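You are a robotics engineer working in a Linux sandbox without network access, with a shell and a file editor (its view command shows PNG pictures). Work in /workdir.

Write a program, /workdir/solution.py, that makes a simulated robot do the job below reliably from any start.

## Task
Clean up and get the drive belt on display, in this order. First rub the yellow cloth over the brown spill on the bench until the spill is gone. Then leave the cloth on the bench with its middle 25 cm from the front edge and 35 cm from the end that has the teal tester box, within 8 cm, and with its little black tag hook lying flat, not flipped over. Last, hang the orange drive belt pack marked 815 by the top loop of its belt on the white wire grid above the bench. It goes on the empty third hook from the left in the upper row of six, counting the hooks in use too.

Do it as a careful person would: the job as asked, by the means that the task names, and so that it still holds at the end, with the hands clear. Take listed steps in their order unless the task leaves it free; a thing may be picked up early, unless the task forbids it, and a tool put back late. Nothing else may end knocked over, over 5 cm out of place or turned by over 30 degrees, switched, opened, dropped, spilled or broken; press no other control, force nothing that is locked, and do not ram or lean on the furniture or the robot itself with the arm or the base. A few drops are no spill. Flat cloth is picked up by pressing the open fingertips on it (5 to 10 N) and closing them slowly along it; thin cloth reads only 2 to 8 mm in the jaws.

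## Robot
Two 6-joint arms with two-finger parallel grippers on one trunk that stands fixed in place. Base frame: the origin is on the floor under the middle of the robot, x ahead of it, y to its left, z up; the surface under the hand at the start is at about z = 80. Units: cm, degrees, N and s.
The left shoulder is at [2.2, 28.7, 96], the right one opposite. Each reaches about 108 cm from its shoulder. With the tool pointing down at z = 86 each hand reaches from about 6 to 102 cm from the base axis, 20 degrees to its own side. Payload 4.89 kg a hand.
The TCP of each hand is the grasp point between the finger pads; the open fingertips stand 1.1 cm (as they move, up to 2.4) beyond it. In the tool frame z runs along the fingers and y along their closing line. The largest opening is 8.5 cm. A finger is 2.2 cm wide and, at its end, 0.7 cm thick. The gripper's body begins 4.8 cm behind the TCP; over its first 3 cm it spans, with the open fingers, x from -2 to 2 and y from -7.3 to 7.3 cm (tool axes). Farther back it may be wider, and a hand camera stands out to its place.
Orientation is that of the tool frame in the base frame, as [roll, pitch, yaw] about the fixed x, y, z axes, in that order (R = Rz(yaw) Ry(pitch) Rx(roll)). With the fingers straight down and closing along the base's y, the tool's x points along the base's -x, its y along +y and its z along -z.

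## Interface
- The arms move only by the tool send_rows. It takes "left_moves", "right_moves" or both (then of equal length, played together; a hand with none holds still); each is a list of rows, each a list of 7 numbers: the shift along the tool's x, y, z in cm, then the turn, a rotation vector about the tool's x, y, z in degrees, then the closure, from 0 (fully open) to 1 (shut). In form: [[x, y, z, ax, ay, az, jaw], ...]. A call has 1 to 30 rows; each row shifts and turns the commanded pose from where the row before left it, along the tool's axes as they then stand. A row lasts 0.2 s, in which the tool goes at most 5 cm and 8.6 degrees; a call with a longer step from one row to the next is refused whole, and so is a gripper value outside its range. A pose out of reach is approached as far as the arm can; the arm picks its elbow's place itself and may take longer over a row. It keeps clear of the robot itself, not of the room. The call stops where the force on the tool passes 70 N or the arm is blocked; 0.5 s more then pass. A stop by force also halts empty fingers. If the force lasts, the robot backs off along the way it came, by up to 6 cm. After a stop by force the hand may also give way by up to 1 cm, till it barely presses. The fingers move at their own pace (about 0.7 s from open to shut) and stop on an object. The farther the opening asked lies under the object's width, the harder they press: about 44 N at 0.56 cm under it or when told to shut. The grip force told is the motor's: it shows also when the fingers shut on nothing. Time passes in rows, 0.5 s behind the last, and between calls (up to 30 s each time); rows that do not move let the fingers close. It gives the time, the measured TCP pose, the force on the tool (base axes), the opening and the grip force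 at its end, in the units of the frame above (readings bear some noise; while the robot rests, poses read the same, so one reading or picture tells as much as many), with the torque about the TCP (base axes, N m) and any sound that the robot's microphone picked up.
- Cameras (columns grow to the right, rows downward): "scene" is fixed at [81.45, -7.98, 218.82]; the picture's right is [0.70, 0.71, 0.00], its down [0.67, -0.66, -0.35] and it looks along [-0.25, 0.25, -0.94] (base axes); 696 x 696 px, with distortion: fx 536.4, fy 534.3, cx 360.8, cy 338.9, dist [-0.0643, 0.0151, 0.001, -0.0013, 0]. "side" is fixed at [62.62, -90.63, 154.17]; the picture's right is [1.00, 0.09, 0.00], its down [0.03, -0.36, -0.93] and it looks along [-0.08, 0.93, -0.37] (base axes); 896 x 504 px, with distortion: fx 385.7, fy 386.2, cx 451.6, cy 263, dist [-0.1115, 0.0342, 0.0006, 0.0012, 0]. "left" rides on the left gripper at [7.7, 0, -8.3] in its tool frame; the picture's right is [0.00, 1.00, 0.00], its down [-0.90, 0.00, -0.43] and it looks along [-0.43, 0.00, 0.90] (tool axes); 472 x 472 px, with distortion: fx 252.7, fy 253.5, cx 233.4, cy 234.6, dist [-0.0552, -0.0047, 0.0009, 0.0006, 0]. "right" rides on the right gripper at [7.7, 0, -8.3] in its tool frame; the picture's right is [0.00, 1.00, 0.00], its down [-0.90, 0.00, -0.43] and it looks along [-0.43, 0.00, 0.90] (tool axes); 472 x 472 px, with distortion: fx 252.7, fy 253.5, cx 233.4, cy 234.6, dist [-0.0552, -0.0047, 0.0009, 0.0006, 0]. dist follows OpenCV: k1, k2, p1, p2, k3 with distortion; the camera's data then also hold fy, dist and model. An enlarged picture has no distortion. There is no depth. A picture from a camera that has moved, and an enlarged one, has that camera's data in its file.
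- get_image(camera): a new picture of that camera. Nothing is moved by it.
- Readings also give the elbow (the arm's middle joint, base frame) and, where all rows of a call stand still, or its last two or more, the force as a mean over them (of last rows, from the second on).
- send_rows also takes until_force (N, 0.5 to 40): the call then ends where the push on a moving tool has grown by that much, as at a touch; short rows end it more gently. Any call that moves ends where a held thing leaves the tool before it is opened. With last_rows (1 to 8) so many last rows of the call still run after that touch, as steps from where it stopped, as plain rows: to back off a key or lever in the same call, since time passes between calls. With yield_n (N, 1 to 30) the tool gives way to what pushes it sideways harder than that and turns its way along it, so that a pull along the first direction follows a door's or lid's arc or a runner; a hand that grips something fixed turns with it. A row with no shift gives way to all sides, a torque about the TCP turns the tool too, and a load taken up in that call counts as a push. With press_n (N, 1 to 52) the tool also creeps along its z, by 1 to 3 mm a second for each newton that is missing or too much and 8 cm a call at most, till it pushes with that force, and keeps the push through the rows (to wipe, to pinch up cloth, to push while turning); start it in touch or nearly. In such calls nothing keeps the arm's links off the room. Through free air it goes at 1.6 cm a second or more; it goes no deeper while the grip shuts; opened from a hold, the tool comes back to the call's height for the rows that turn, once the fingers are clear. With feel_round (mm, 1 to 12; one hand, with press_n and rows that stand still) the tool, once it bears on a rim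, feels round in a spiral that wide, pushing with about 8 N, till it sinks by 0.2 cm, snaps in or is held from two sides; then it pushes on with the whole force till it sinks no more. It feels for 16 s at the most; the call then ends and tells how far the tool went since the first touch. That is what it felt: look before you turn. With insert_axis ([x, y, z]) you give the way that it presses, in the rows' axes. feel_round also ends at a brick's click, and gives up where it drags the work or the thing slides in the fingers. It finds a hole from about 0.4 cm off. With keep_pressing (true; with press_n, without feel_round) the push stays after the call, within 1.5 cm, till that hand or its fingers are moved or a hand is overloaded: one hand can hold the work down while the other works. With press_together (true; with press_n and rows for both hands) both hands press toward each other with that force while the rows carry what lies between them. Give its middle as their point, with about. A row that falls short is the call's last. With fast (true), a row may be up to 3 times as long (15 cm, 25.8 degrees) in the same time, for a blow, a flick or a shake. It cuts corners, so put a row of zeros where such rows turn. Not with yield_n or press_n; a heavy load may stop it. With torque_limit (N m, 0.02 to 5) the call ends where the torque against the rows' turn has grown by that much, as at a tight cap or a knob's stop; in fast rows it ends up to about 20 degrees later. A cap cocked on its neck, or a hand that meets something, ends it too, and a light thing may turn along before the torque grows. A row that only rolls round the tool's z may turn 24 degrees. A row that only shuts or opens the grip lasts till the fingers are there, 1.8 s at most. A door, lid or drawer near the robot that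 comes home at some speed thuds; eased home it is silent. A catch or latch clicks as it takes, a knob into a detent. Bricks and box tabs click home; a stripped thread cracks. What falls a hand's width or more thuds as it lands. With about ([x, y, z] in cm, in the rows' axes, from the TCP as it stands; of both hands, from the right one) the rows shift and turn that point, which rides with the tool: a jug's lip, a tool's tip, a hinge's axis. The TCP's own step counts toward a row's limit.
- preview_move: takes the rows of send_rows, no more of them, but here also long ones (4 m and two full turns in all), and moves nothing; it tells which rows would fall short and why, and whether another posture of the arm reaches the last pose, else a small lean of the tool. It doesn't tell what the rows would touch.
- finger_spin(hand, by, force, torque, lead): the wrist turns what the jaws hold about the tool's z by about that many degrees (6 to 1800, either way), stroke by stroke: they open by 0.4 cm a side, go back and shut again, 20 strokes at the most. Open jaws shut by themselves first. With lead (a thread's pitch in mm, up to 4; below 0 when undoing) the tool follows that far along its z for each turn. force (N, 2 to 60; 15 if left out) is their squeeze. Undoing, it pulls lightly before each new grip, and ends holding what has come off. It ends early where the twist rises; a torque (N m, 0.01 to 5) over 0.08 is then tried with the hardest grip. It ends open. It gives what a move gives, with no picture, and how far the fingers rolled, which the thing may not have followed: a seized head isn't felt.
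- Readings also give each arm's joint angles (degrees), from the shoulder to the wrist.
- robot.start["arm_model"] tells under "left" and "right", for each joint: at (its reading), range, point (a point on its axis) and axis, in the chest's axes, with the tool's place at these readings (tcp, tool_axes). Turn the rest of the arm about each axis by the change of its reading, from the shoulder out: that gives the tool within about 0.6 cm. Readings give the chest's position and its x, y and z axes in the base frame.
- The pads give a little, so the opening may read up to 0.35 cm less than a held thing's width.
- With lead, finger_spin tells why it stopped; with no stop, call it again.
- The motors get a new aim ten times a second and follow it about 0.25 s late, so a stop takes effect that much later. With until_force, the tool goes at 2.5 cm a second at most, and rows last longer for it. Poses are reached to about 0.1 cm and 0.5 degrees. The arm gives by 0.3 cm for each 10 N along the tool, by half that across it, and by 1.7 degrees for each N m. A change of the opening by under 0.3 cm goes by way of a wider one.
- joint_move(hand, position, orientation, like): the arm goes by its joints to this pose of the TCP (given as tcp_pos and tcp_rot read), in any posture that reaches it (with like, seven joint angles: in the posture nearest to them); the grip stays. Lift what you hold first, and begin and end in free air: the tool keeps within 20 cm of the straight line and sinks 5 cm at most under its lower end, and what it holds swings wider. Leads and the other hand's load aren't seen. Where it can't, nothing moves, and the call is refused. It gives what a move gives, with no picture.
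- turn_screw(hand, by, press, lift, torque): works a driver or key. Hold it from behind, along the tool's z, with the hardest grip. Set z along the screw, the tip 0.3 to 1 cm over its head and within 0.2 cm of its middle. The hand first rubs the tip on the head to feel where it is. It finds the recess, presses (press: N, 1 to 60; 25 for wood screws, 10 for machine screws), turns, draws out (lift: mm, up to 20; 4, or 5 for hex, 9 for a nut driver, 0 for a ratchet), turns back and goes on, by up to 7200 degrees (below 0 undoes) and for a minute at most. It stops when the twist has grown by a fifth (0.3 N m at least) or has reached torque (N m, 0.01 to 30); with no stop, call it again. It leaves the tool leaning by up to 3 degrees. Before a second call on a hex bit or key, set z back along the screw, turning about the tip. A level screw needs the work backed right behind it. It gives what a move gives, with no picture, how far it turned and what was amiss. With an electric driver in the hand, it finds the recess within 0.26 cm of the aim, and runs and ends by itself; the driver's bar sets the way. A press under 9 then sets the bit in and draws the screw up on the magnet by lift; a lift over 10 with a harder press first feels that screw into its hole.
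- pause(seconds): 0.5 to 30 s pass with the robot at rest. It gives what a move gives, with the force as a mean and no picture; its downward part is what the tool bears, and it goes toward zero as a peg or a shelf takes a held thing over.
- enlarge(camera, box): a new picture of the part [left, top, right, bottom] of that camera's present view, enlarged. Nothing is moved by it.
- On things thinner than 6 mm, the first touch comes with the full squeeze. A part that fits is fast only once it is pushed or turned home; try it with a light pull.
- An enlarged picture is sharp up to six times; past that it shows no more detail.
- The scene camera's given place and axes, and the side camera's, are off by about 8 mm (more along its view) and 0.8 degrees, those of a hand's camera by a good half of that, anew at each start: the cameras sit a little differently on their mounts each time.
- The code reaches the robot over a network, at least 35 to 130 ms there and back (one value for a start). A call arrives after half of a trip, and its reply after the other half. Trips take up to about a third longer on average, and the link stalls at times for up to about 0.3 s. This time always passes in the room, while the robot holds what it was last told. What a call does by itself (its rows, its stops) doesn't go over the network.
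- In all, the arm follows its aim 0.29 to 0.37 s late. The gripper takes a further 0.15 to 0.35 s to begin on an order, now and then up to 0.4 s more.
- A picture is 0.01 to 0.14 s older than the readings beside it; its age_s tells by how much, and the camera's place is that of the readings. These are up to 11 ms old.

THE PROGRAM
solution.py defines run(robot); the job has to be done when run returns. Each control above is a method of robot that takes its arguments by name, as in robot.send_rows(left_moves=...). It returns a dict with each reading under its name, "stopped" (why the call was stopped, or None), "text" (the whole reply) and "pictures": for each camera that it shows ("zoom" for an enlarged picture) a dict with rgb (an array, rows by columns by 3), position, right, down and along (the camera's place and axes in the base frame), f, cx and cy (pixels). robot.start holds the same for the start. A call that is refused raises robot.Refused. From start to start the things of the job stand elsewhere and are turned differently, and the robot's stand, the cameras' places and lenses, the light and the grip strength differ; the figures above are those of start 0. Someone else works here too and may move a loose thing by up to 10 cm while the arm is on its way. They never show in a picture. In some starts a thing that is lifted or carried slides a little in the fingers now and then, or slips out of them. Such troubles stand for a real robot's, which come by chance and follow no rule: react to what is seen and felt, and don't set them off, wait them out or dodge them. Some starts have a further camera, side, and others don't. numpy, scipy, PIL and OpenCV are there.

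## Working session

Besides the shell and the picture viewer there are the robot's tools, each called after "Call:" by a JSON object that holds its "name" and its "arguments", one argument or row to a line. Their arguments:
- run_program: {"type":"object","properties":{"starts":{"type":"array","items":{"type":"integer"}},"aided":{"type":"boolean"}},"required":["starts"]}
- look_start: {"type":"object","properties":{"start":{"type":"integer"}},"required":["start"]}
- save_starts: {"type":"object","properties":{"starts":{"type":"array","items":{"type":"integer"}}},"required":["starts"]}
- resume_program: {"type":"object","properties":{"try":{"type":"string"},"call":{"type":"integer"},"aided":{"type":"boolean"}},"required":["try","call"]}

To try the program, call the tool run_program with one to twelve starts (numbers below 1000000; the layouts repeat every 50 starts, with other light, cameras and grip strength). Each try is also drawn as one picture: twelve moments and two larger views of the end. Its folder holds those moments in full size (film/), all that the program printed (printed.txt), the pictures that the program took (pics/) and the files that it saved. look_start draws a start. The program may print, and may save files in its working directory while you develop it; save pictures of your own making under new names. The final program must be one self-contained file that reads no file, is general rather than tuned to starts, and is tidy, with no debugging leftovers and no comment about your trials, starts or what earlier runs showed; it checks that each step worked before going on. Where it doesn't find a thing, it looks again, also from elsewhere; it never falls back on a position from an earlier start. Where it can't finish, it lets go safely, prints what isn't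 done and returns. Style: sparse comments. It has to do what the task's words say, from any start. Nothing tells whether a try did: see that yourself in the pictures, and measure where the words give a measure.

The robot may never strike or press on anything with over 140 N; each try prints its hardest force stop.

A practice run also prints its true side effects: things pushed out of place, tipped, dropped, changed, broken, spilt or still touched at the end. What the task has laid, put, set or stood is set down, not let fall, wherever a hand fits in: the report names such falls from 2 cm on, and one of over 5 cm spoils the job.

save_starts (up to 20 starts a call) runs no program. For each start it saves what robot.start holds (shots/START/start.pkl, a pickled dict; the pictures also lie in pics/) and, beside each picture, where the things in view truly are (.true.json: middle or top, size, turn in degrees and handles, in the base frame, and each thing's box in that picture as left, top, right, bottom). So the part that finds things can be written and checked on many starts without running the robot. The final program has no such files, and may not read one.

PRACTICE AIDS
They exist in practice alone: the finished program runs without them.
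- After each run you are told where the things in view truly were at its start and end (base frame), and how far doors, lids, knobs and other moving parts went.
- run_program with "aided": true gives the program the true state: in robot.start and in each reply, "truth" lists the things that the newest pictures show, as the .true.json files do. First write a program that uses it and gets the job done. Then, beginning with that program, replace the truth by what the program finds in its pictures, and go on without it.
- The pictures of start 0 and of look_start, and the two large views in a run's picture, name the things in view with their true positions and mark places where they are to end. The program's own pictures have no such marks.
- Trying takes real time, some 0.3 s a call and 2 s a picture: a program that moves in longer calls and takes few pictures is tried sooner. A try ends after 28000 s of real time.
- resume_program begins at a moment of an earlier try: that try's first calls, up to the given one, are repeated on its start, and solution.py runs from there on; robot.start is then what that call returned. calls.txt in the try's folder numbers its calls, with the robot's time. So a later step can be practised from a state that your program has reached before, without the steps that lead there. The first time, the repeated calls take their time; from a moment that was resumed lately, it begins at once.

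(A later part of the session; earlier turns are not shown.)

```bash
cd /workdir; cat src/50_hook.py src/60_survey.py src/70_cloth.py
```

```text
# ---------------------------------------------------------------- seeing the hooks
# A hook is a level rod with an upturned tip; its place is that of the bend between them.

HOOK_OUT, HOOK_TIP = 12.0, 0.9


def rod_score(view, points, way, width):
    """How much darker than on both sides the view is along rods that run this way at `points`."""
    pixels = width * view.focal[0] / np.linalg.norm(points.mean((0, 1)) - view.position)
    light = logs(view.rgb, 0.3 * pixels)[..., 2]
    aside = width * unit(np.cross(points - view.position, way))
    sides = np.minimum(view.sample(light, points + aside), view.sample(light, points - aside))
    return np.clip(sides - view.sample(light, points), -0.05, 0.15)


def find_hook_row(views, bench):
    """The hooks of the highest row of evenly spaced ones, from left to right, or None."""
    sheet = Sheet(bench.place(bench.depth, 0), np.roll(bench.axes, -1, 1),
                  (bench.ends[-1], bench.ends[1]), (25, 85), 4)
    total = count = 0
    for view in views:
        slices = [sheet.points - out * bench.back for out in np.linspace(7, HOOK_OUT, 7)]
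        shown = view.shows(slices[0]) & view.shows(slices[-1])
        total += shown * np.mean([rod_score(view, points, bench.back, 0.55) for points in slices], 0)
        count += shown
    score = ndimage.maximum_filter(total / np.maximum(count, 3), (3, 5))
    width, combs = score.shape[1], []
    for pitch in np.arange(10, 22, 0.125) * sheet.scale:
        steps = np.round(pitch * np.arange(HOOKS_IN_ROW + 2)).astype(int)
        teeth = np.array([score[:, step:step + width - steps[-1]] for step in steps])
        fit = teeth[1:-1].mean(0) - np.maximum(teeth[[0, -1]], 0).mean(0) / 3
        fit[(teeth[[1, -2]].min(0) < 0.035) | (teeth[[0, -1]].max(0) > 0.035)] = 0
        combs += [(fit[row].max(), row, fit[row].argmax() + steps[1:-1]) for row in range(len(fit))]
    best = max(comb[0] for comb in combs)
    if best < 0.04:
        return None
    highest = max(row for fit, row, _ in combs if fit > 0.75 * best)
    _, row, columns = max((comb for comb in combs if comb[1] > highest - 3 * sheet.scale),
                          key=lambda comb: comb[0])
    return sheet.points[row, columns[::-1]] - HOOK_OUT * bench.back


def refine_hook(views, bend, bench):
    """The bend's exact place from close views; None unless they show the whole hook bare."""
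    def scores(bends, way, lengths):
        points = bends[:, None] + np.outer(lengths, way)
        return np.mean([rod_score(view, points, way, 0.36) for view in views], 0)

    def best(bends, score):
        weight = np.maximum(score - 0.85 * score.max(), 0) + 1e-9
        return np.average(bends, 0, weight), score.max()

    tip, rod = Z - bench.back, np.linspace(0.5, 9, 18)
    bends = Sheet(bend, np.roll(bench.axes, -1, 1), (-1.5, 1.5), (-1.5, 1.5), 20).points.reshape(-1, 3)
    bend, _ = best(bends, scores(bends, bench.back, rod).mean(1))
    bends = bend + np.outer(np.arange(-3, 3, 0.05), bench.back)
    bend, tip_score = best(bends, scores(bends, tip, np.linspace(0.25, HOOK_TIP - 0.1, 6)).mean(1))
    rod_scores = scores(bend[None], bench.back, rod).reshape(3, -1).mean(1)
    shaded_underside = 0.06 * Z
    return bend + shaded_underside if min(tip_score, *rod_scores) > 0.04 else None


# ---------------------------------------------------------------- the job

class Workplace:
    """The arms with their calibrated cameras, and the bench."""

    def __init__(self, robot):
        self.robot = robot
        self.arms = {1: Arm(robot, "left"), -1: Arm(robot, "right")}
        self.bench = None

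    def park(self, arm):
        arm.move([45, 42 * arm.sign, 118], DOWN)

    def calibrate_camera(self, arm):
        pictures = []
        for x, y in ((60, 28), (52, 20), (66, 36)):
            spot = np.array([x, y * arm.sign, TOLD_HEIGHT])
            for offset, yaw in (([-22, 0, 28], 0), ([-6, -16, 30], 65), ([4, 0, 30], 0),
                                ([-6, 16, 30], -65)):
                pictures.append(arm.look_from(spot + offset, spot, turn(yaw * Z) @ X).picture)
            arm.mount_error, height, marks, arm.wood = calibrate(pictures, spot)
            if marks > 200:
                return height
        raise Unfinished(f"the {arm.side} camera could not be calibrated")

    def overviews(self, arm, shift=0):
        """Views of this arm's half of the bench, one after the other."""
        for eye, target in (([46, 22, 140], [58, 22, 80]), ([48, 34, 136], [105, 40, 80]),
                            ([46, 48, 138], [60, 62, 80])):
            mirror, step = np.array([1, arm.sign, 1]), shift * (X - arm.sign * Y)
            yield arm.look_from(eye * mirror + step / 2, target * mirror + step)
        self.park(arm)

    def survey(self):
        for arm in self.arms.values():
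            self.park(arm)
        heights = []
        for arm in self.arms.values():
            heights.append(self.calibrate_camera(arm))
            self.park(arm)
        self.plan = Sheet(np.mean(heights) * Z, np.eye(3), (0, 135), (-125, 135), 3)
        self.tops = []
        for shift in (0, 8, -8):
            self.tops += [Top(view, self.plan, arm.wood) for arm in self.arms.values()
                          for view in self.overviews(arm, shift)]
            self.bench = measure_bench(self.tops)
            self.tester_end = self.bench and self.bench.tester_end(self.tops)
            if self.tester_end:
                return
        raise Unfinished("the bench with its tester box was not found")

    def search(self, find, what):
        """Look over the whole bench from several places until `find` finds something."""
        for shift in (0, 8, -8):
            for arm in self.arms.values():
                self.park(arm)
            for arm in self.arms.values():
                for view in self.overviews(arm, shift):
                    found = find(Top(view, self.plan, arm.wood))
                    if found is not None:
                        self.park(arm)
                        return found
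        raise Unfinished(f"{what} was not found")

    def look_down(self, arm, middle, half):
        """A view of the square round `middle`, all of it clear of the fingers."""
        back = self.bench.back
        return arm.look_from(middle + half * (2.4 * Z - 0.45 * back), middle + half * back, back)


class ClothWork:
    """Wiping and placing. The cloth is pressed down with the fingertips and slid, so it stays flat."""

    def __init__(self, place):
        self.place, self.bench = place, place.bench
        end = place.tester_end
        self.goal = self.bench.place(CLOTH_FROM_FRONT, self.bench.ends[end] - end * CLOTH_FROM_END)
        self.arm = place.arms[end]
        self.spill = self.first_seen(lambda top: find_spill(top, self.bench), "the spill")
        self.cloth = self.first_seen(find_cloth, "the cloth")

    def first_seen(self, find, what):
        found = [patch for patch in map(find, self.place.tops) if patch is not None]
        return max(found, key=lambda patch: patch.area) if found else self.place.search(find, what)

    def see_cloth(self, near=None):
        near = self.cloth.middle if near is None else near
        for half in (22, 24, 26, 26):
            view = self.place.look_down(self.arm, at_height(near, self.bench.height), half)
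            sheet = level_sheet(at_height(near, self.bench.height + 0.4), 40, 5)
            cloth = find_cloth(Top(view, sheet, self.arm.wood))
            if cloth is not None and cloth.in_full_view:
                self.cloth = cloth
                return cloth
            near = (cloth or self.place.search(find_cloth, "the cloth")).middle
        raise Unfinished("the cloth could not be seen whole")

    def press_at(self, spot):
        """Set the fingertips down on the cloth; False if it is no longer there."""
        arm = self.arm
        arm.move(spot + 14 * Z, DOWN)
        arm.move(spot + 5.5 * Z, DOWN, settle=2)
        top = Top(arm.look(), level_sheet(spot, 3.5, 5), arm.wood)
        if (top.yellow[top.shown] > 0.4).mean() < 0.9:
            return False
        arm.jaw = WIPING_JAW
        arm.send(arm.still(2))
        arm.move(spot, DOWN, step=0.5, until_force=4)
        arm.send(arm.still(4), press_n=WIPING_FORCE)
        return True

    def slide(self, points):
        height = self.arm.pose()[0][2]
        rows = self.arm.rows([(at_height(point, height), DOWN) for point in points], step=1.5)
        return self.arm.send(rows, press_n=WIPING_FORCE)

    def lift_off(self):
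        arm = self.arm
        clear = at_height(arm.pose()[0], self.bench.height + 9)
        for _ in range(3):
            if arm.move(clear, DOWN, step=1.5):
                break
        arm.jaw = 0.0
        arm.send(arm.still(2))

    def press_leading(self, way_from):
        """Press on the part of the cloth that leads in its way; returns that spot and the way."""
        for _ in range(4):
            way = way_from(self.cloth.middle) * [1, 1, 0]
            spot = self.cloth.press_point(way)
            if self.press_at(spot):
                return spot, way
            self.see_cloth()
        raise Unfinished("the cloth could not be pressed")

    def rub(self):
        middle, reach = self.spill.middle, self.spill.radius
        self.press_leading(lambda cloth: middle - cloth)
        strokes = [middle + self.bench.axes @ [end * (reach + 0.5), lane * reach, 0]
                   for lane in (-0.5, 0.5, -0.2, 0.2, 0) for end in (-1, 1)]
        self.slide([middle] + strokes + [middle - reach * self.bench.back])
        self.lift_off()
        self.see_cloth(middle + 8 * self.bench.back)

    def draw(self, goal):
        spot, way = self.press_leading(lambda cloth: goal - cloth)
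        self.slide([spot + way])
        self.lift_off()
        self.see_cloth(goal)

    def miss(self):
        return np.linalg.norm((self.cloth.middle - self.goal)[:2])

    def bring_to_goal(self):
        """The last pull is toward the robot, so that the tag trails out from under the hem."""
        inward = -self.place.tester_end * self.bench.left
        self.draw(self.goal + 4.5 * self.bench.back + 3.5 * inward)
        for _ in range(4):
            self.draw(self.goal - 1.5 * self.bench.back + inward)
            if self.miss() < 4:
                return
        if self.miss() > 6:
            raise Unfinished("the cloth could not be brought to its place")

    def spill_gone(self):
        view = self.place.look_down(self.arm, self.spill.middle, 12)
        top = Top(view, level_sheet(self.spill.middle, 14, 8), self.arm.wood)
        area, hidden = spill_left(top, self.spill)
        print(f"spill: {area:.1f} of {self.spill.area:.0f} cm2 left, {hidden:.0%} of its place hidden")
        return area < 1.5 and hidden < 0.7

    def tag_side(self):
        """1 if the tag lies flat as it should, -1 if it is flipped over, 0 if it isn't seen."""
        top = self.cloth.top
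        near = grow(self.cloth.mask, 5 * top.sheet.scale) & shrink(top.shown, 2 * top.sheet.scale)
        _, self.tag = max(match_tag(top, near).values(), key=lambda item: item[0])
        self.place.look_down(self.arm, self.tag, 10)
        close = Top(self.arm.zoom(self.tag, 7), level_sheet(self.tag, 6, 10), self.arm.wood)
        found = match_tag(close, np.linalg.norm(close.sheet.uv, axis=-1) < 1.5)
        side = max(found, key=lambda hand: found[hand][0])
        print(f"tag: fits {found[1][0]:.2f} face up, {found[-1][0]:.2f} flipped")
        return side if found[side][0] > max(0.7, found[-side][0] + 0.04) else 0

    def wipe(self):
        self.see_cloth()
        for _ in range(4):
            self.rub()
            self.bring_to_goal()
            if self.spill_gone():
                return
        raise Unfinished("the spill does not come off")

    def leave(self):
        for _ in range(3):
            side = self.tag_side()
            if side == 1:
                break
            self.bring_to_goal()
        print(f"cloth: {self.miss():.1f} cm from its place")
        self.place.park(self.arm)
```

```bash
cd /workdir; cat src/80_hang.py src/90_run.py dev/log.py dev/tail_rel.py dev/lib.py dev/cat.py
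```

```text
class Slipped(Exception):
    """The pack is no longer in the fingers."""


class PackWork:
    """Hanging. One hand grips the belt between its two lower loops; the other one watches."""

    def __init__(self, place):
        self.place, self.bench = place, place.bench
        self.bend = self.find_hook()
        sign = 1 if self.bend[1] > 0 else -1
        self.arm, self.watcher = place.arms[sign], place.arms[-sign]
        self.heading = 0.0
        self.held = None
        found = [pack for pack in map(self.find, place.tops) if pack is not None]
        self.pack = max(found, key=lambda pack: pack.score, default=None)

    def find(self, top):
        return find_pack(top, self.bench)

    def find_hook(self):
        bench, views = self.bench, []
        middle = np.mean(list(bench.ends.values()))
        for rise in (0, -8, 6):
            for sign, arm in self.place.arms.items():
                for aside, height in ((25, 42), (8, 36)):
                    eye = bench.place(bench.depth - 52, middle + sign * aside, height + rise)
                    target = bench.place(bench.depth, middle + 0.7 * sign * aside, 70)
                    views.append(arm.look_from(eye, target, Z))
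                self.place.park(arm)
            row = find_hook_row(views, bench)
            bend = None if row is None else self.inspect_hook(row[WANTED_HOOK], rise / 2)
            if bend is not None:
                return bend
        raise Unfinished("the empty third hook of the upper row was not found")

    def inspect_hook(self, bend, rise):
        views = []
        for sign, arm in self.place.arms.items():
            for offset in ([-24, 16 * sign, -10 + rise], [-22, 5 * sign, -16 + rise]):
                arm.move(*arm.camera_pose(bend + self.bench.axes @ offset, bend + 2 * Z, Z), settle=2)
                views.append(arm.zoom(bend + 4 * self.bench.back, 7))
            arm.move(arm.pose()[0] - 15 * self.bench.back)
            self.place.park(arm)
        return refine_hook(views, bend, self.bench)

    # -- picking up

    def swivel(self, position, heading):
        """Fingers down; the turn goes in two halves, the way that the wrist's range allows."""
        start = self.arm.pose()[0]
        for share in (0.5, 1.0):
            axes = turn((self.heading + share * (heading - self.heading)) * Z) @ DOWN
            self.arm.move(start + share * (position - start), axes)
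        self.heading = heading

    def grasp_pose(self, above, ahead=0.0):
        """Tool position, axes and heading for the fingers to enter the two lower loops."""
        position = self.pack.place(PACK_GRIP + [0, ahead - 0.5, above])
        u, v, w = self.pack.axes.T
        wanted = np.degrees(np.arctan2(v[1], v[0]))
        reach = position - SHOULDER * [1, self.arm.sign, 1]
        bearing = np.degrees(np.arctan2(reach[1], reach[0]))
        heading = bearing + np.clip(wrap(wanted - bearing), -WRIST_RANGE, WRIST_RANGE)
        return position, turn(wrap(heading - wanted) * w) @ -np.column_stack([v, u, w]), heading

    def hover(self):
        """Come down over the loops, looking on the way; False if the pack has to be sought again."""
        arm = self.arm
        position, _, heading = self.grasp_pose(17)
        self.swivel(position, heading)
        arm.send(arm.still(2))
        pack = fit_lying(arm.zoom(self.pack.middle, 12), self.pack, self.bench)
        for _ in range(4):
            if pack.score < PACK_SEEN:
                return False
            self.pack = pack
            position, axes, heading = self.grasp_pose(4.5)
            if abs(heading - self.heading) > 90:
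                self.swivel(position + 12 * Z, heading)
            arm.move(position, axes, settle=2)
            pack = fit_lying(arm.look(), self.pack, self.bench)
            if pack.score > PACK_SEEN and pack.gap_to(self.pack) < 0.4:
                return True
        return False

    def grasp(self):
        arm = self.arm
        arm.jaw = LOOP_JAW
        arm.move(*self.grasp_pose(3.5)[:2], settle=3)
        if arm.move(*self.grasp_pose(0)[:2], step=0.5, until_force=5):
            arm.move(*self.grasp_pose(0, ahead=0.6)[:2], step=0.3, until_force=5)
            arm.jaw = 1.0
            arm.send(arm.still(3))
            if self.holding():
                axes = -np.eye(3)[:, [1, 0, 2]]
                self.held = Pack(-axes @ PACK_GRIP, axes)
                return True
        self.let_go()
        return False

    def holding(self):
        return 1.6 < self.arm.read("finger_gap") < 2.7

    def let_go(self):
        """Open inside the loops and draw the fingers straight out."""
        arm = self.arm
        arm.jaw, self.held = LOOP_JAW, None
        arm.send(arm.still(4))
        position, axes = arm.pose()
        clear = position + 0.3 * axes[:, 0]
        arm.send(arm.rows([(clear, axes), (clear - 5 * axes[:, 2], axes)], step=0.8))
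        arm.move(clear - 16 * axes[:, 2], axes)
        arm.jaw = 0.0

    def pick_up(self):
        for _ in range(6):
            if self.pack is None:
                self.withdraw()
                self.pack = self.place.search(self.find, "the belt pack")
            if self.hover() and self.grasp():
                return
            near = at_height(self.pack.middle, self.bench.height)
            self.swivel(at_height(self.arm.pose()[0], self.bench.height + 25), 0.0)
            view = self.place.look_down(self.arm, near, 20)
            self.pack = self.find(Top(view, level_sheet(near, 35, 3), self.arm.wood))
        raise Unfinished("the belt pack could not be picked up")

    def withdraw(self):
        for arm in (self.watcher, self.arm):
            position = arm.pose()[0]
            inward = min(self.bench.local(position)[0], 30)
            goal = self.bench.place(inward, self.bench.local(position)[1])
            goal = at_height(goal, max(position[2], self.bench.height + 25))
            if arm is self.arm and self.heading:
                self.swivel(goal, 0.0)
            else:
                arm.move(goal)
            self.place.park(arm)

    # -- carrying and hanging

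    def check_hold(self):
        if not self.holding():
            raise Slipped

    def pose_for(self, along, above, lean):
        """The tool pose that puts the pack's eye so far along and above the rod, leaning in."""
        axes = turn(lean * self.bench.left) @ np.column_stack([-self.bench.left, Z, -self.bench.back])
        tool_axes = axes @ self.held.axes.T
        eye = self.bend + self.bench.axes @ [along, 0, above]
        return eye - tool_axes @ self.held.place(PACK_EYE), tool_axes

    def follow(self, stations, **options):
        """Lead the pack through these stations; False if it meets something."""
        step, swing = (0.4, 2.0) if options else (3.5, 6.0)
        rows = self.arm.rows([self.pose_for(*station) for station in stations], step, swing)
        arrived = self.arm.send(rows + self.arm.still(1), **options)
        self.check_hold()
        return arrived

    def watch(self):
        """Measure how the pack sits in the fingers; returns its eye's place from the bend."""
        pose = self.arm.pose()
        guess = self.held.carried(*pose)
        for slack in (HELD, 2.5 * HELD):
            view = self.watcher.zoom(guess.place([0, 3, 0]), 9)
            pack = fit_pack(view, guess, slack, PACK_GRIP, lowest=-2)
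            if pack.score > PACK_SEEN:
                self.held = pack.within(*pose)
                return (pack.place(PACK_EYE) - self.bend) @ self.bench.axes
        return None

    def aim(self, station):
        for _ in range(4):
            self.follow([station])
            eye = self.watch()
            if eye is None:
                return False
            if np.linalg.norm((eye - [station[0], 0, station[1]]) * [0.5, 0.5, 1]) < 0.13:
                break
        return True

    def carry_to_hook(self):
        arm, bench = self.arm, self.bench
        arm.move(at_height(arm.pose()[0], bench.height + 18), step=2.5)
        self.check_hold()
        self.swivel(at_height(self.bend - 45 * bench.back, bench.height + 20), 0.0)
        self.check_hold()
        self.follow([(-40, -8, 0)])
        eye = self.bend + bench.axes @ [-30, 26 * self.watcher.sign, -12]
        position, axes = self.watcher.camera_pose(eye, self.bend, Z)
        self.watcher.move(position - bench.axes @ [15, -12 * self.watcher.sign, 8], axes)
        self.watcher.move(position, axes, settle=2)

    def thread(self):
        """Lead the eye over the upturned tip and along the rod; True once the rod bears it."""
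        way_in = [(-3, 1.85, 25), (-2, 1.4, 25), (0, 0.24, 25), (0.5, 0.08, 15), (1.3, 0, 0)]
        self.follow([(-7, 3, 25)])
        if self.watch() is None or not self.aim(way_in[0]):
            return False
        for count in range(2, len(way_in) + 1):
            if not self.follow([way_in[count - 1]], until_force=5):
                break
        eye = self.watch()
        if eye is not None and eye[0] > 0.3 and np.abs(eye[1:]).max() < 0.8:
            self.follow([(4.5, 0, 0)], until_force=5)
            eye = self.watch()
            if eye is not None and eye[0] > 2 and np.abs(eye[1:]).max() < 0.9:
                self.follow([(eye[0], -0.8, 0)], until_force=3)
                return True
        self.follow(way_in[count - 2::-1], until_force=10)
        self.follow([(-7, 3, 25)])
        return False

    def hangs(self, near):
        guess = Pack(near.middle, near.axes)
        for _ in range(3):
            pack = fit_pack(self.watcher.zoom(guess.middle, 12), guess, HELD * [3, 1, 3, 1, 3, 1], PACK_EYE)
            eye = (pack.place(PACK_EYE) - self.bend) @ self.bench.axes
            print(f"pack: fits {pack.score:.2f}, its eye at {np.round(eye, 1)} cm from the hook's bend")
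            if pack.score > PACK_SEEN:
                return eye[0] > 0 and abs(eye[1]) < 1.3 and -1.2 < eye[2] < 0.2
            self.watcher.move(self.watcher.pose()[0] - 4 * self.bench.back, settle=3)
        return False

    def put_down(self):
        arm = self.arm
        self.follow([(-40, -8, 0)])
        self.place.park(self.watcher)
        arm.move(at_height(self.bend - 45 * self.bench.back, self.bench.height + 20), DOWN)
        position, axes, heading = self.grasp_pose(10)
        self.swivel(position, heading)
        arm.move(*self.grasp_pose(-0.5)[:2], step=0.5, until_force=4)
        self.let_go()

    def hang(self):
        for _ in range(5):
            try:
                self.pick_up()
                self.carry_to_hook()
                if not any(self.thread() for _ in range(3)):
                    self.put_down()
                    continue
                last_seen = self.held.carried(*self.arm.pose())
                self.let_go()
                if self.hangs(last_seen):
                    return self.withdraw()
            except Slipped:
                print("the pack slipped out of the fingers")
                self.let_go()
            self.pack = None
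        raise Unfinished("the belt pack could not be hung")


def run(robot):
    place = Workplace(robot)
    place.survey()
    cloth = ClothWork(place)
    cloth.wipe()
    cloth.leave()
    PackWork(place).hang()
    print("done")


import time as _t, pickle
np.set_printoptions(precision=2,suppress=True,linewidth=170)
_T0=_t.time()
def _spy(cls,name,show=lambda r:r):
    f=getattr(cls,name)
    def g(self,*a,**k):
        r=f(self,*a,**k); print(f'  [{_t.time()-_T0:.0f}] {name}',*[x for x in a if isinstance(x,(tuple,list,float,int))],'->',show(self,r) if show.__code__.co_argcount==2 else r); return r
    setattr(cls,name,g)
_send=Arm.send
def _s(self,rows,**o):
    r=_send(self,rows,**o); t=self.reply; h=self.side
    extra=[l[:170] for l in t['text'].split('\n') if not l.startswith(('left_','right_','chest','time','stopped')) and 'allow a turn' not in l and l.strip()]
    if extra or (t['stopped'] and not ('as much as was asked' in t['stopped'] and o.get('until_force')==4)):
        print('    !',t['time'],h,t[h+'_tcp_pos'],'F',t[h+'_ft_force'],'gap',t[h+'_finger_gap'],(t['stopped'] or '')[:90],extra or '')
    return r
Arm.send=_s
_spy(Workplace,'calibrate_camera',lambda s,r:r)
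_spy(Workplace,'survey',lambda s,r:(s.bench.origin,s.bench.back,round(s.bench.depth,1),np.array(list(s.bench.ends.values())),s.tester_end))
_spy(ClothWork,'see_cloth',lambda s,r:(r.middle,round(r.area)))
_spy(ClothWork,'press_at')
_spy(PackWork,'find_hook')
_spy(PackWork,'hover',lambda s,r:(r,s.pack.middle,turn_vector(s.pack.axes),round(s.pack.score,3)))
_spy(PackWork,'grasp',lambda s,r:(r,s.arm.read('finger_gap'),s.arm.read('finger_force')))
_spy(PackWork,'watch',lambda s,r:(r,'held',s.held.place(PACK_GRIP),turn_vector(-np.eye(3)[:,[1,0,2]].T@s.held.axes),s.arm.read('ft_force')))
_spy(PackWork,'thread')
def run(robot):
    place=Workplace(robot)
    T={t['name']:t for t in robot.start['truth']}
    for arm in place.arms.values(): place.park(arm)
    for arm in place.arms.values(): h=place.calibrate_camera(arm); place.park(arm)
    b=Bench.__new__(Bench); c=T['bench top']['top']
    b.back,b.left,b.axes=X,Y,np.eye(3); b.height=h; b.origin=np.array([c[0]-40,0,h]); b.depth=80; b.ends={1:c[1]+80,-1:c[1]-80}
    place.bench=b; place.tops=[]; place.plan=Sheet(h*Z,np.eye(3),(0,135),(-125,135),3)
    PackWork.find_hook=lambda s:np.array(T['third upper bench hook']['top'])+[-4.95,0,-0.18]
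    W=PackWork(place); t=T['815 drive belt pack']; W.pack=Pack(np.array(t['centre']),turn(t['yaw']*Z))
    L,R=W.arm,W.watcher
    def tr(tag):
        p,A=L.pose(); R.zoom(p+2*X,5)
        t=[t for t in robot.get_image(camera='left')['truth'] if '815' in t['name']][0]
        print('     ',tag,p,L.read('finger_gap'),L.read('ft_force'),t['centre'],t['yaw'],t.get('tilt'))
    for k in range(5):
        try:
            W.pick_up(); W.carry_to_hook()
            if W.thread(): break
        except Slipped:
            W.let_go(); W.pack=None
    tr('start')
    p0,A=L.pose()
    for jaw,low,side in ((0.58,0.3,0),(0.58,0,0),(0.63,0.15,0),(0.58,0.15,0.3),(0.58,0.15,-0.3)):
        print(jaw,low,side)
        L.jaw=jaw; L.send(L.still(4)); 
        p=p0+low*A[:,0]+side*Y
        L.move(p,A,until_force=6); tr('low')
        L.move(p-1.0*A[:,2],A,step=0.5,until_force=6); tr('back1')
        L.move(p-2.6*A[:,2],A,step=0.5,until_force=6); tr('back2.6')
        L.move(p0,A,step=0.5,until_force=6)
import glob,pickle,time,sys,json
for f in sorted(glob.glob('/workdir/src/*.py')): exec(compile(open(f).read(),f,'exec'))
np.set_printoptions(precision=2,suppress=True,linewidth=160)
def show(ims,name='o',nc=None,sz=None):
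    out=[]
    for im in ims:
        im=np.asarray(im)
        if im.dtype==bool: im=im.astype(np.uint8)*255
        if im.dtype!=np.uint8: im=(255*(im-im.min())/(np.ptp(im)+1e-9)).astype(np.uint8)
        if im.ndim==2: im=np.dstack([im]*3)
        if sz: im=cv2.resize(im,(sz,int(sz*im.shape[0]/im.shape[1])),interpolation=cv2.INTER_AREA if sz<im.shape[1] else cv2.INTER_CUBIC)
        out.append(im)
    H=max(a.shape[0] for a in out);W=max(a.shape[1] for a in out); nc=nc or len(out)
    out=[np.pad(a,((0,H-a.shape[0]+2),(0,W-a.shape[1]+2),(0,0))) for a in out]
    while len(out)%nc: out.append(out[0]*0)
    cv2.imwrite(f'/workdir/out/{name}.png',np.vstack([np.hstack(out[k:k+nc]) for k in range(0,len(out),nc)])[:,:,::-1])
def load_pic(f):
    j=json.load(open(f[:-4]+'.json')); p={k:(np.array(v) if isinstance(v,list) else v) for k,v in j.items()}
    p['rgb']=cv2.imread(f)[:,:,::-1].copy(); return p
def fake_bench(D):
    b=Bench.__new__(Bench); c=D['truth']['bench top']['top']
    b.back,b.left,b.axes=X,Y,np.eye(3); b.height=79.96; b.origin=np.array([c[0]-39.8,0,79.96]); b.depth=79.5; b.ends={1:c[1]+80,-1:c[1]-80}
    return b
import sys,cv2,numpy as np
nc=int(sys.argv[1]); sz=int(sys.argv[2]); ims=[]
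for f in sys.argv[3:]:
    im=cv2.imread(f); 
    im=cv2.resize(im,(sz,int(sz*im.shape[0]/im.shape[1])),interpolation=cv2.INTER_AREA if sz<im.shape[1] else cv2.INTER_CUBIC)
    cv2.putText(im,'/'.join(f.split('/')[-3:])[-40:] if sz>=400 else f.split('/')[-1],(5,14),0,0.45,(0,0,255),1); ims.append(im)
H=max(a.shape[0] for a in ims)
ims=[np.pad(a,((0,H-a.shape[0]),(0,0),(0,0))) for a in ims]
while len(ims)%nc: ims.append(ims[0]*0)
cv2.imwrite('out/cat.png',np.vstack([np.hstack(ims[k:k+nc]) for k in range(0,len(ims),nc)]))
```

```bash
cd /workdir; ls runs; ls runs/016_start2 runs/016_start2/pics | head -100; cat runs/016_start2/printed.txt | head -80
```

```text
002_start1
005_start0
006_start0
007_start0
008_start0
009_start0
009_start27
009_start8
010_start0
010_start27
010_start8
011_start27
012_start1
012_start2
012_start3
012_start4
012_start5
012_start6
012_start7
012_start9
013_start0
014_start2
015_start2
016_start2
runs/016_start2:
calls.txt
film
film.png
pics
printed.txt
solution.py

runs/016_start2/pics:
000_left.json
000_left.png
000_right.json
000_right.png
000_scene.json
000_scene.png
000_side.json
000_side.png
005_left.json
005_left.png
007_left.json
007_left.png
010_left.json
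010_left.png
012_left.json
012_left.png
016_right.json
016_right.png
019_right.json
019_right.png
021_right.json
021_right.png
024_right.json
024_right.png
031_zoom.json
031_zoom.png
033_left.json
033_left.png
038_left.json
038_left.png
043_zoom.json
043_zoom.png
046_left.json
046_left.png
062_zoom.json
062_zoom.png
064_zoom.json
064_zoom.png
067_zoom.json
067_zoom.png
073_zoom.json
073_zoom.png
076_zoom.json
076_zoom.png
078_zoom.json
078_zoom.png
079_left.json
079_left.png
082_zoom.json
082_zoom.png
083_left.json
083_left.png
086_zoom.json
086_zoom.png
087_left.json
087_left.png
089_zoom.json
089_zoom.png
090_left.json
090_left.png
095_zoom.json
095_zoom.png
096_left.json
096_left.png
098_zoom.json
098_zoom.png
099_left.json
099_left.png
101_zoom.json
101_zoom.png
102_left.json
102_left.png
107_zoom.json
107_zoom.png
108_left.json
108_left.png
110_zoom.json
110_zoom.png
111_left.json
111_left.png
113_zoom.json
113_zoom.png
114_left.json
114_left.png
119_zoom.json
119_zoom.png
120_left.json
120_left.png
122_zoom.json
122_zoom.png
123_left.json
  [25] calibrate_camera -> 79.96816146391122
  [51] calibrate_camera -> 79.96705964614516
  [70] hover -> (False, array([59.88, 28.02, 81.07]), array([-0.  ,  0.  , -0.88]), np.float64(0.991))
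  [90] hover -> (True, array([64.5 , 21.14, 81.07]), array([-0.  ,  0.  ,  3.88]), np.float64(0.992))
  [100] grasp -> (True, array(2.09), array(20.5))
  [140] watch -> (array([-7.04, -0.09,  2.8 ]), 'held', array([ 0.12,  0.07, -0.17]), array([ 0.4 , -0.2 , -0.11]), array([ 0.2,  0. , -1.4]))
  [145] watch -> (array([-3.02,  0.06,  1.99]), 'held', array([ 0.12,  0.1 , -0.17]), array([ 0.48, -0.25, -0.2 ]), array([ 0.1, -0.4, -1.9]))
  [150] watch -> (array([-2.96, -0.03,  1.8 ]), 'held', array([ 0.11,  0.09, -0.14]), array([ 0.43, -0.19, -0.16]), array([-0.1,  0.2, -1.2]))
  [166] watch -> (array([1.3 , 0.06, 0.07]), 'held', array([ 0.01,  0.14, -0.13]), array([ 0.3 , -0.07, -0.04]), array([-0.6,  0.6, -2.5]))
  [172] watch -> (array([ 4.46,  0.05, -0.08]), 'held', array([ 0.02,  0.13, -0.1 ]), array([ 0.34, -0.06, -0.06]), array([ 0.7,  0.7, -1.6]))
    ! 114.1 left [96.05, 22.46, 126.7] F [-0.4, 0.2, -0.2] gap 2.09 stopped in row 3 (left hand): the force on the tool changed by as much as was asked; the c 
  [174] thread -> True
      start [ 96.05  22.46 126.7 ] 2.09 [-0.4  0.2 -0.2] [97.5, 22.4, 134.5] -90.0 89
0.58 0.3 0
      low [ 96.04  22.46 126.39] 3.59 [-0.3 -0.2  0.6] [97.6, 22.5, 134.5] -90.0 90
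      back1 [ 95.05  22.45 126.4 ] 3.59 [-0.2 -0.2  0.4] [97.6, 22.5, 134.5] -90.0 90
      back2.6 [ 93.44  22.44 126.38] 3.59 [ 0.  -0.8  0. ] [97.6, 22.5, 134.5] -90.0 90
0.58 0 0
      low [ 96.07  22.49 126.75] 3.59 [-0.4  0.3 -1. ] [99.1, 22.5, 134.5] -90.0 88
      back1 [ 95.05  22.47 126.74] 3.59 [-0.1 -0.2 -1. ] [99.5, 22.5, 134.5] -90.0 90
      back2.6 [ 93.4   22.42 126.69] 3.59 [ 0.8 -0.4  0.3] [99.5, 22.5, 134.5] -90.0 90
0.63 0.15 0
      low [ 96.03  22.44 126.61] 3.13 [ 0.  -0.4 -0.7] [99.5, 22.6, 134.5] -90.0 90
      back1 [ 95.09  22.58 126.54] 3.13 [ 0.3 -0.9  0.4] [99.5, 22.6, 134.5] -90.0 90
      back2.6 [ 93.51  22.54 126.53] 3.13 [-0.7 -0.1 -0.2] [99.5, 22.6, 134.5] -90.0 90
0.58 0.15 0.3
      low [ 96.02  22.85 126.6 ] 3.51 [-0.7 -0.1  0.5] [99.5, 22.6, 134.5] -90.0 90
      back1 [ 94.97  22.66 126.46] 3.51 [-0.2 -0.5  0.7] [99.5, 22.6, 134.5] -90.0 90
      back2.6 [ 93.51  22.74 126.62] 3.51 [-0.2  0.3  0. ] [99.5, 22.6, 134.5] -90.0 90
0.58 0.15 -0.3
      low [ 96.09  22.16 126.64] 3.51 [-0.2  0.   0.2] [99.5, 22.6, 134.5] -90.0 90
      back1 [ 95.11  22.09 126.59] 3.51 [0.1 0.4 0. ] [99.5, 22.6, 134.5] -90.0 90
      back2.6 [ 93.4   22.19 126.57] 3.51 [-0.1 -0.5  0.3] [99.5, 22.6, 134.5] -90.0 90
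```

View /workdir/start0/pics/000_side.png

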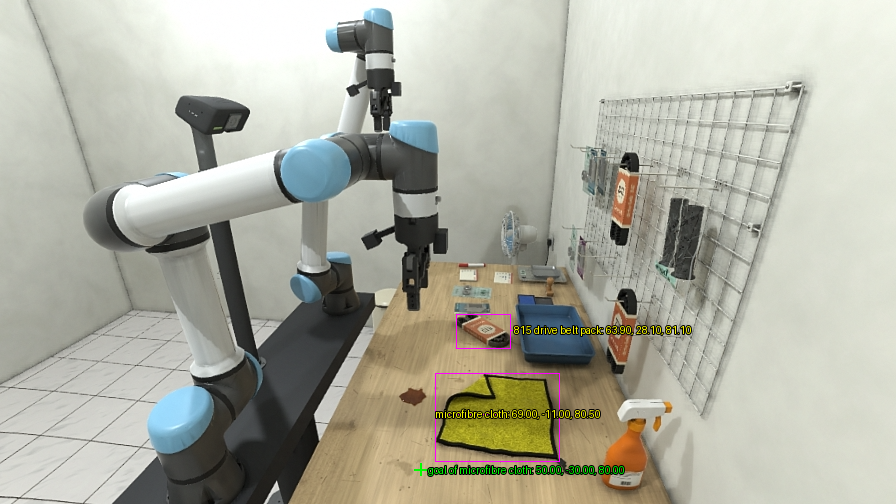

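```bash
cd /workdir; python3 dev/cat.py 3 480 runs/016_start2/pics/{046_left,076_zoom,078_zoom,079_left,082_zoom,083_left}.png; tail -30 runs/014_start2/printed.txt; tail -45 runs/014_start2/calls.txt | cut -c1-220
```

```text
    ! 377.6 right [62.24, -30.17, 131.4] F [-0.6, 0.0, -0.8] gap 8.5  ['stops so far: 1, the hardest at 110 N']
    ! 379.8 right [56.58, -45.44, 128.92] F [0.3, -0.1, 0.0] gap 8.5  ['stops so far: 1, the hardest at 110 N']
    ! 381.7 right [44.83, -41.94, 117.82] F [-0.1, 0.1, -0.1] gap 8.5  ['stops so far: 1, the hardest at 110 N']
    ! 382.6 left [44.99, 41.93, 117.97] F [-1.2, 0.0, -0.1] gap 8.53  ['stops so far: 1, the hardest at 110 N']
    ! 383.6 right [45.01, -42.08, 118.02] F [-0.9, -0.4, -0.6] gap 8.5  ['stops so far: 1, the hardest at 110 N']
    ! 385.7 left [46.81, 26.96, 129.78] F [0.1, -0.7, -0.1] gap 8.53  ['stops so far: 1, the hardest at 110 N']
    ! 388.2 left [53.7, 38.92, 130.58] F [-0.7, 0.3, -0.4] gap 8.53  ['stops so far: 1, the hardest at 110 N']
    ! 390.7 left [47.13, 55.0, 128.38] F [-0.3, -0.1, 0.3] gap 8.53  ['stops so far: 1, the hardest at 110 N']
    ! 392.6 left [44.92, 41.93, 117.85] F [1.1, 0.1, 0.2] gap 8.53  ['stops so far: 1, the hardest at 110 N']
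    ! 394.8 right [46.74, -26.74, 129.71] F [-0.4, -0.2, 1.2] gap 8.5  ['stops so far: 1, the hardest at 110 N']
    ! 397.2 right [53.81, -38.83, 130.58] F [0.1, 0.7, 1.3] gap 8.5  ['stops so far: 1, the hardest at 110 N']
    ! 399.7 right [47.09, -54.93, 128.45] F [0.5, -0.3, -0.4] gap 8.5  ['stops so far: 1, the hardest at 110 N']
    ! 401.6 right [44.91, -42.07, 117.88] F [-0.1, 0.1, -0.2] gap 8.5  ['stops so far: 1, the hardest at 110 N']
Traceback (most recent call last):
  File "solution.py", line 1127, in run
    PackWork(place).hang()
    ~~~~~~~~~~~~~~~~~~~~^^
  File "solution.py", line 1105, in hang
    self.pick_up()
    ~~~~~~~~~~~~^^
  File "solution.py", line 985, in pick_up
    self.pack = self.place.search(self.find, "the belt pack")
                ~~~~~~~~~~~~~~~~~^^^^^^^^^^^^^^^^^^^^^^^^^^^^
  File "solution.py", line 726, in search
    raise Unfinished(f"{what} was not found")
<run_path>.Unfinished: the belt pack was not found
188 345.3 s get_image
189 347.6 s send_rows
190 347.7 s get_image
191 350.0 s send_rows
192 350.2 s get_image
193 351.9 s send_rows
194 354.3 s send_rows
195 354.4 s get_image
196 356.8 s send_rows
197 356.9 s get_image
198 359.4 s send_rows
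199 359.6 s get_image
200 361.3 s send_rows
201 362.3 s send_rows
202 363.2 s send_rows
203 365.8 s send_rows
204 366.0 s get_image
205 368.4 s send_rows
206 368.6 s get_image
207 370.7 s send_rows
208 370.8 s get_image
209 372.5 s send_rows
210 375.1 s send_rows
211 375.2 s get_image
212 377.6 s send_rows
213 377.7 s get_image
214 379.8 s send_rows
215 379.9 s get_image
216 381.7 s send_rows
217 382.6 s send_rows
218 383.6 s send_rows
219 385.7 s send_rows
220 385.9 s get_image
221 388.2 s send_rows
222 388.3 s get_image
223 390.7 s send_rows
224 390.8 s get_image
225 392.6 s send_rows
226 394.8 s send_rows
227 394.9 s get_image
228 397.2 s send_rows
229 397.4 s get_image
230 399.7 s send_rows
231 399.8 s get_image
232 401.6 s send_rows
```

View /workdir/out/cat.png

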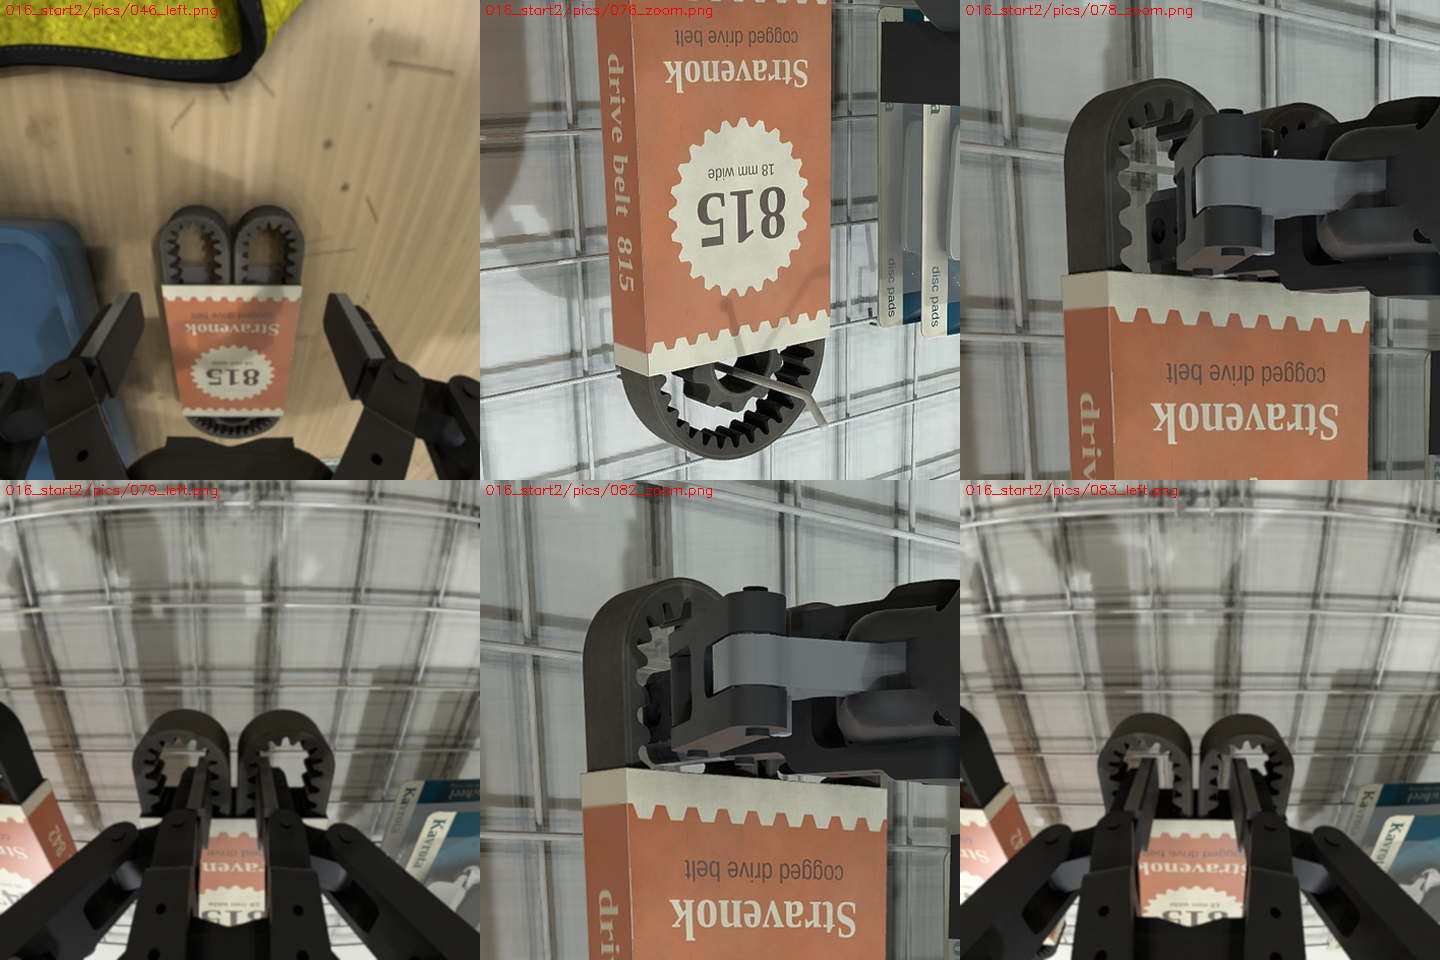

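```bash
cd /workdir; python3 - <<'E'
import json,glob
for n in range(50):
    T={}
    for f in glob.glob(f'shots/{n}/pics/*.true.json'):
        j=json.load(open(f))
        for t in (j if isinstance(j,list) else j.get('things',j.get('truth',[]))): T[t['name']]=t
    if n==0: print(list(T))
    def g(k):
        for name,t in T.items():
            if k in name: return {a:b for a,b in t.items() if a in('centre','top','yaw','tilt')}
    print(n,g('tag'),g('cloth'),g('815'))
E
grep -n -i "slip\|left the\|leaves" runs/014_start2/printed.txt | cut -c1-260; sed -n '/thread -> True/,+8p' runs/014_start2/printed.txt | cut -c1-260
```

```text
['microfibre cloth', 'bench top', '815 drive belt pack', 'third upper bench hook']
0 None {'centre': [69.0, -11.0, 80.5]} {'centre': [63.9, 28.1, 81.1], 'yaw': -136.0, 'tilt': 0}
1 None {'centre': [74.0, -11.0, 80.5]} {'centre': [63.7, 24.3, 81.1], 'yaw': 62.0, 'tilt': 0}
2 None {'centre': [69.0, -11.0, 80.5]} {'centre': [59.9, 28.0, 81.1], 'yaw': -1.0, 'tilt': 0}
3 None {'centre': [64.0, -16.0, 80.5]} {'centre': [59.3, 21.1, 81.1], 'yaw': -176.0, 'tilt': 0}
4 None {'centre': [69.0, -11.0, 80.5]} {'centre': [57.1, 21.4, 81.1], 'yaw': -101.0, 'tilt': 0}
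5 None {'centre': [69.0, -11.0, 80.5]} {'centre': [57.1, 22.0, 81.1], 'yaw': -123.0, 'tilt': 0}
6 None {'centre': [69.0, -16.0, 80.5]} {'centre': [54.8, 21.9, 81.1], 'yaw': 105.0, 'tilt': 0}
7 None {'centre': [64.0, -11.0, 80.5]} {'centre': [51.3, 24.9, 81.1], 'yaw': 20.0, 'tilt': 0}
8 None {'centre': [74.0, -6.0, 80.5]} {'centre': [66.1, 25.5, 81.1], 'yaw': -172.0, 'tilt': 0}
9 None {'centre': [69.0, -11.0, 80.5]} {'centre': [54.2, 25.9, 81.1], 'yaw': -130.0, 'tilt': 0}
10 None {'centre': [69.0, -11.0, 80.5]} {'centre': [57.5, 29.1, 81.1], 'yaw': 69.0, 'tilt': 0}
11 None {'centre': [69.0, -16.0, 80.5]} {'centre': [56.7, 19.1, 81.1], 'yaw': -55.0, 'tilt': 0}
12 None {'centre': [69.0, -11.0, 80.5]} {'centre': [56.8, 22.3, 81.1], 'yaw': 122.0, 'tilt': 0}
13 None {'centre': [64.0, -11.0, 80.5]} {'centre': [53.2, 21.5, 81.1], 'yaw': -125.0, 'tilt': 0}
14 None {'centre': [74.0, -11.0, 80.5]} {'centre': [62.3, 22.1, 81.1], 'yaw': 61.0, 'tilt': 0}
15 None {'centre': [69.0, -11.0, 80.5]} {'centre': [59.9, 25.7, 81.1], 'yaw': -11.0, 'tilt': 0}
16 None {'centre': [74.0, -6.0, 80.5]} {'centre': [61.6, 36.0, 81.1], 'yaw': -94.0, 'tilt': 0}
17 None {'centre': [69.0, -16.0, 80.5]} {'centre': [67.7, 21.8, 81.1], 'yaw': 162.0, 'tilt': 0}
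18 None {'centre': [64.0, -16.0, 80.5]} {'centre': [56.2, 21.7, 81.1], 'yaw': 48.0, 'tilt': 0}
19 None {'centre': [69.0, -11.0, 80.5]} {'centre': [59.8, 21.7, 81.1], 'yaw': -153.0, 'tilt': 0}
20 None {'centre': [74.0, -11.0, 80.5]} {'centre': [58.8, 31.0, 81.1], 'yaw': -94.0, 'tilt': 0}
21 None {'centre': [69.0, -11.0, 80.5]} {'centre': [58.2, 23.8, 81.1], 'yaw': -41.0, 'tilt': 0}
22 None {'centre': [69.0, -11.0, 80.5]} {'centre': [54.4, 30.3, 81.1], 'yaw': -93.0, 'tilt': 0}
23 None {'centre': [74.0, -16.1, 80.5]} {'centre': [61.7, 20.3, 81.1], 'yaw': -64.0, 'tilt': 0}
24 None {'centre': [64.0, -16.0, 80.5]} {'centre': [52.9, 19.3, 81.1], 'yaw': -82.0, 'tilt': 0}
25 None {'centre': [74.0, -6.0, 80.5]} {'centre': [64.0, 31.2, 81.1], 'yaw': -66.0, 'tilt': 0}
26 None {'centre': [69.0, -16.0, 80.5]} {'centre': [54.2, 22.5, 81.1], 'yaw': -92.0, 'tilt': 0}
27 None {'centre': [79.0, -11.0, 80.5]} {'centre': [65.2, 31.0, 81.1], 'yaw': -94.0, 'tilt': 0}
28 None {'centre': [74.0, -11.0, 80.5]} {'centre': [64.2, 28.1, 81.1], 'yaw': 82.0, 'tilt': 0}
29 None {'centre': [74.0, -16.0, 80.5]} {'centre': [63.7, 18.6, 81.1], 'yaw': -174.0, 'tilt': 0}
30 None {'centre': [64.0, -11.0, 80.5]} {'centre': [52.2, 25.9, 81.1], 'yaw': -99.0, 'tilt': 0}
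31 None {'centre': [74.0, -16.0, 80.5]} {'centre': [61.8, 20.4, 81.1], 'yaw': -54.0, 'tilt': 0}
32 None {'centre': [74.0, -6.0, 80.5]} {'centre': [60.5, 32.3, 81.1], 'yaw': 109.0, 'tilt': 0}
33 None {'centre': [69.0, -11.0, 80.5]} {'centre': [58.8, 31.0, 81.1], 'yaw': -85.0, 'tilt': 0}
34 None {'centre': [74.0, -11.0, 80.5]} {'centre': [65.5, 22.4, 81.1], 'yaw': -172.0, 'tilt': 0}
35 None {'centre': [64.0, -11.0, 80.5]} {'centre': [49.8, 31.0, 81.1], 'yaw': -94.0, 'tilt': 0}
36 None {'centre': [64.0, -6.0, 80.5]} {'centre': [51.4, 31.1, 81.1], 'yaw': 106.0, 'tilt': 0}
37 None {'centre': [69.0, -11.0, 80.5]} {'centre': [56.9, 27.8, 81.1], 'yaw': 139.0, 'tilt': 0}
38 None {'centre': [64.0, -6.0, 80.5]} {'centre': [51.1, 28.0, 81.1], 'yaw': -102.0, 'tilt': 0}
39 None {'centre': [69.0, -16.1, 80.5]} {'centre': [57.7, 18.9, 81.1], 'yaw': 12.0, 'tilt': 0}
40 None {'centre': [64.0, -6.0, 80.5]} {'centre': [56.5, 31.7, 81.1], 'yaw': 152.0, 'tilt': 0}
41 None {'centre': [64.0, -6.0, 80.5]} {'centre': [52.4, 29.0, 81.1], 'yaw': -54.0, 'tilt': 0}
42 None {'centre': [69.0, -11.0, 80.5]} {'centre': [56.0, 27.3, 81.1], 'yaw': -49.0, 'tilt': 0}
43 None {'centre': [69.0, -16.0, 80.5]} {'centre': [62.3, 18.1, 81.1], 'yaw': -109.0, 'tilt': 0}
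44 None {'centre': [69.0, -16.0, 80.5]} {'centre': [60.7, 22.1, 81.1], 'yaw': -6.0, 'tilt': 0}
45 None {'centre': [64.0, -6.0, 80.5]} {'centre': [56.2, 28.9, 81.1], 'yaw': 66.0, 'tilt': 0}
46 None {'centre': [64.0, -11.0, 80.5]} {'centre': [52.8, 21.0, 81.1], 'yaw': -73.0, 'tilt': 0}
47 None {'centre': [69.0, -6.0, 80.5]} {'centre': [58.3, 29.3, 81.1], 'yaw': -8.0, 'tilt': 0}
48 None {'centre': [64.0, -11.0, 80.5]} {'centre': [54.1, 20.8, 81.1], 'yaw': -133.0, 'tilt': 0}
49 None {'centre': [69.0, -11.0, 80.5]} {'centre': [57.5, 22.8, 81.1], 'yaw': -134.0, 'tilt': 0}
17:the pack slipped out of the fingers
21:    ! 253.9 left [53.78, 17.59, 99.01] F [-0.7, 1.2, -0.1] gap 0.0 stopped in row 1 (left hand): the held thing left the tool; the commanded pose is now the  
22:the pack slipped out of the fingers
  [485] thread -> True
    ! 330.0 left [83.25, 23.1, 128.82] F [-1.4, 0.3, 1.7] gap 3.61 stopped in row 3 (left hand): the force on the tool passed its limit at 110 N (the reading ['stops so far: 1, the hardest at 110 N']
pack: fits 0.99, its eye at [-0.  -0.3  0. ] cm from the hook's bend
    ! 332.1 right [54.98, 2.78, 137.35] F [-0.1, 0.2, -0.5] gap 8.5  ['stops so far: 1, the hardest at 110 N']
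    ! 335.4 right [44.99, -42.13, 117.85] F [1.1, -0.4, -0.5] gap 8.5  ['stops so far: 1, the hardest at 110 N']
    ! 337.5 left [55.13, 23.28, 128.5] F [0.0, 0.2, 0.7] gap 8.53  ['stops so far: 1, the hardest at 110 N']
    ! 340.8 left [44.9, 41.92, 118.39] F [-0.2, -0.6, -0.8] gap 8.53  ['stops so far: 1, the hardest at 110 N']
    ! 341.8 left [45.03, 41.96, 117.96] F [0.2, -0.5, 0.0] gap 8.53  ['stops so far: 1, the hardest at 110 N']
    ! 342.7 right [45.08, -42.02, 118.04] F [-0.2, 0.6, -0.1] gap 8.5  ['stops so far: 1, the hardest at 110 N']
```

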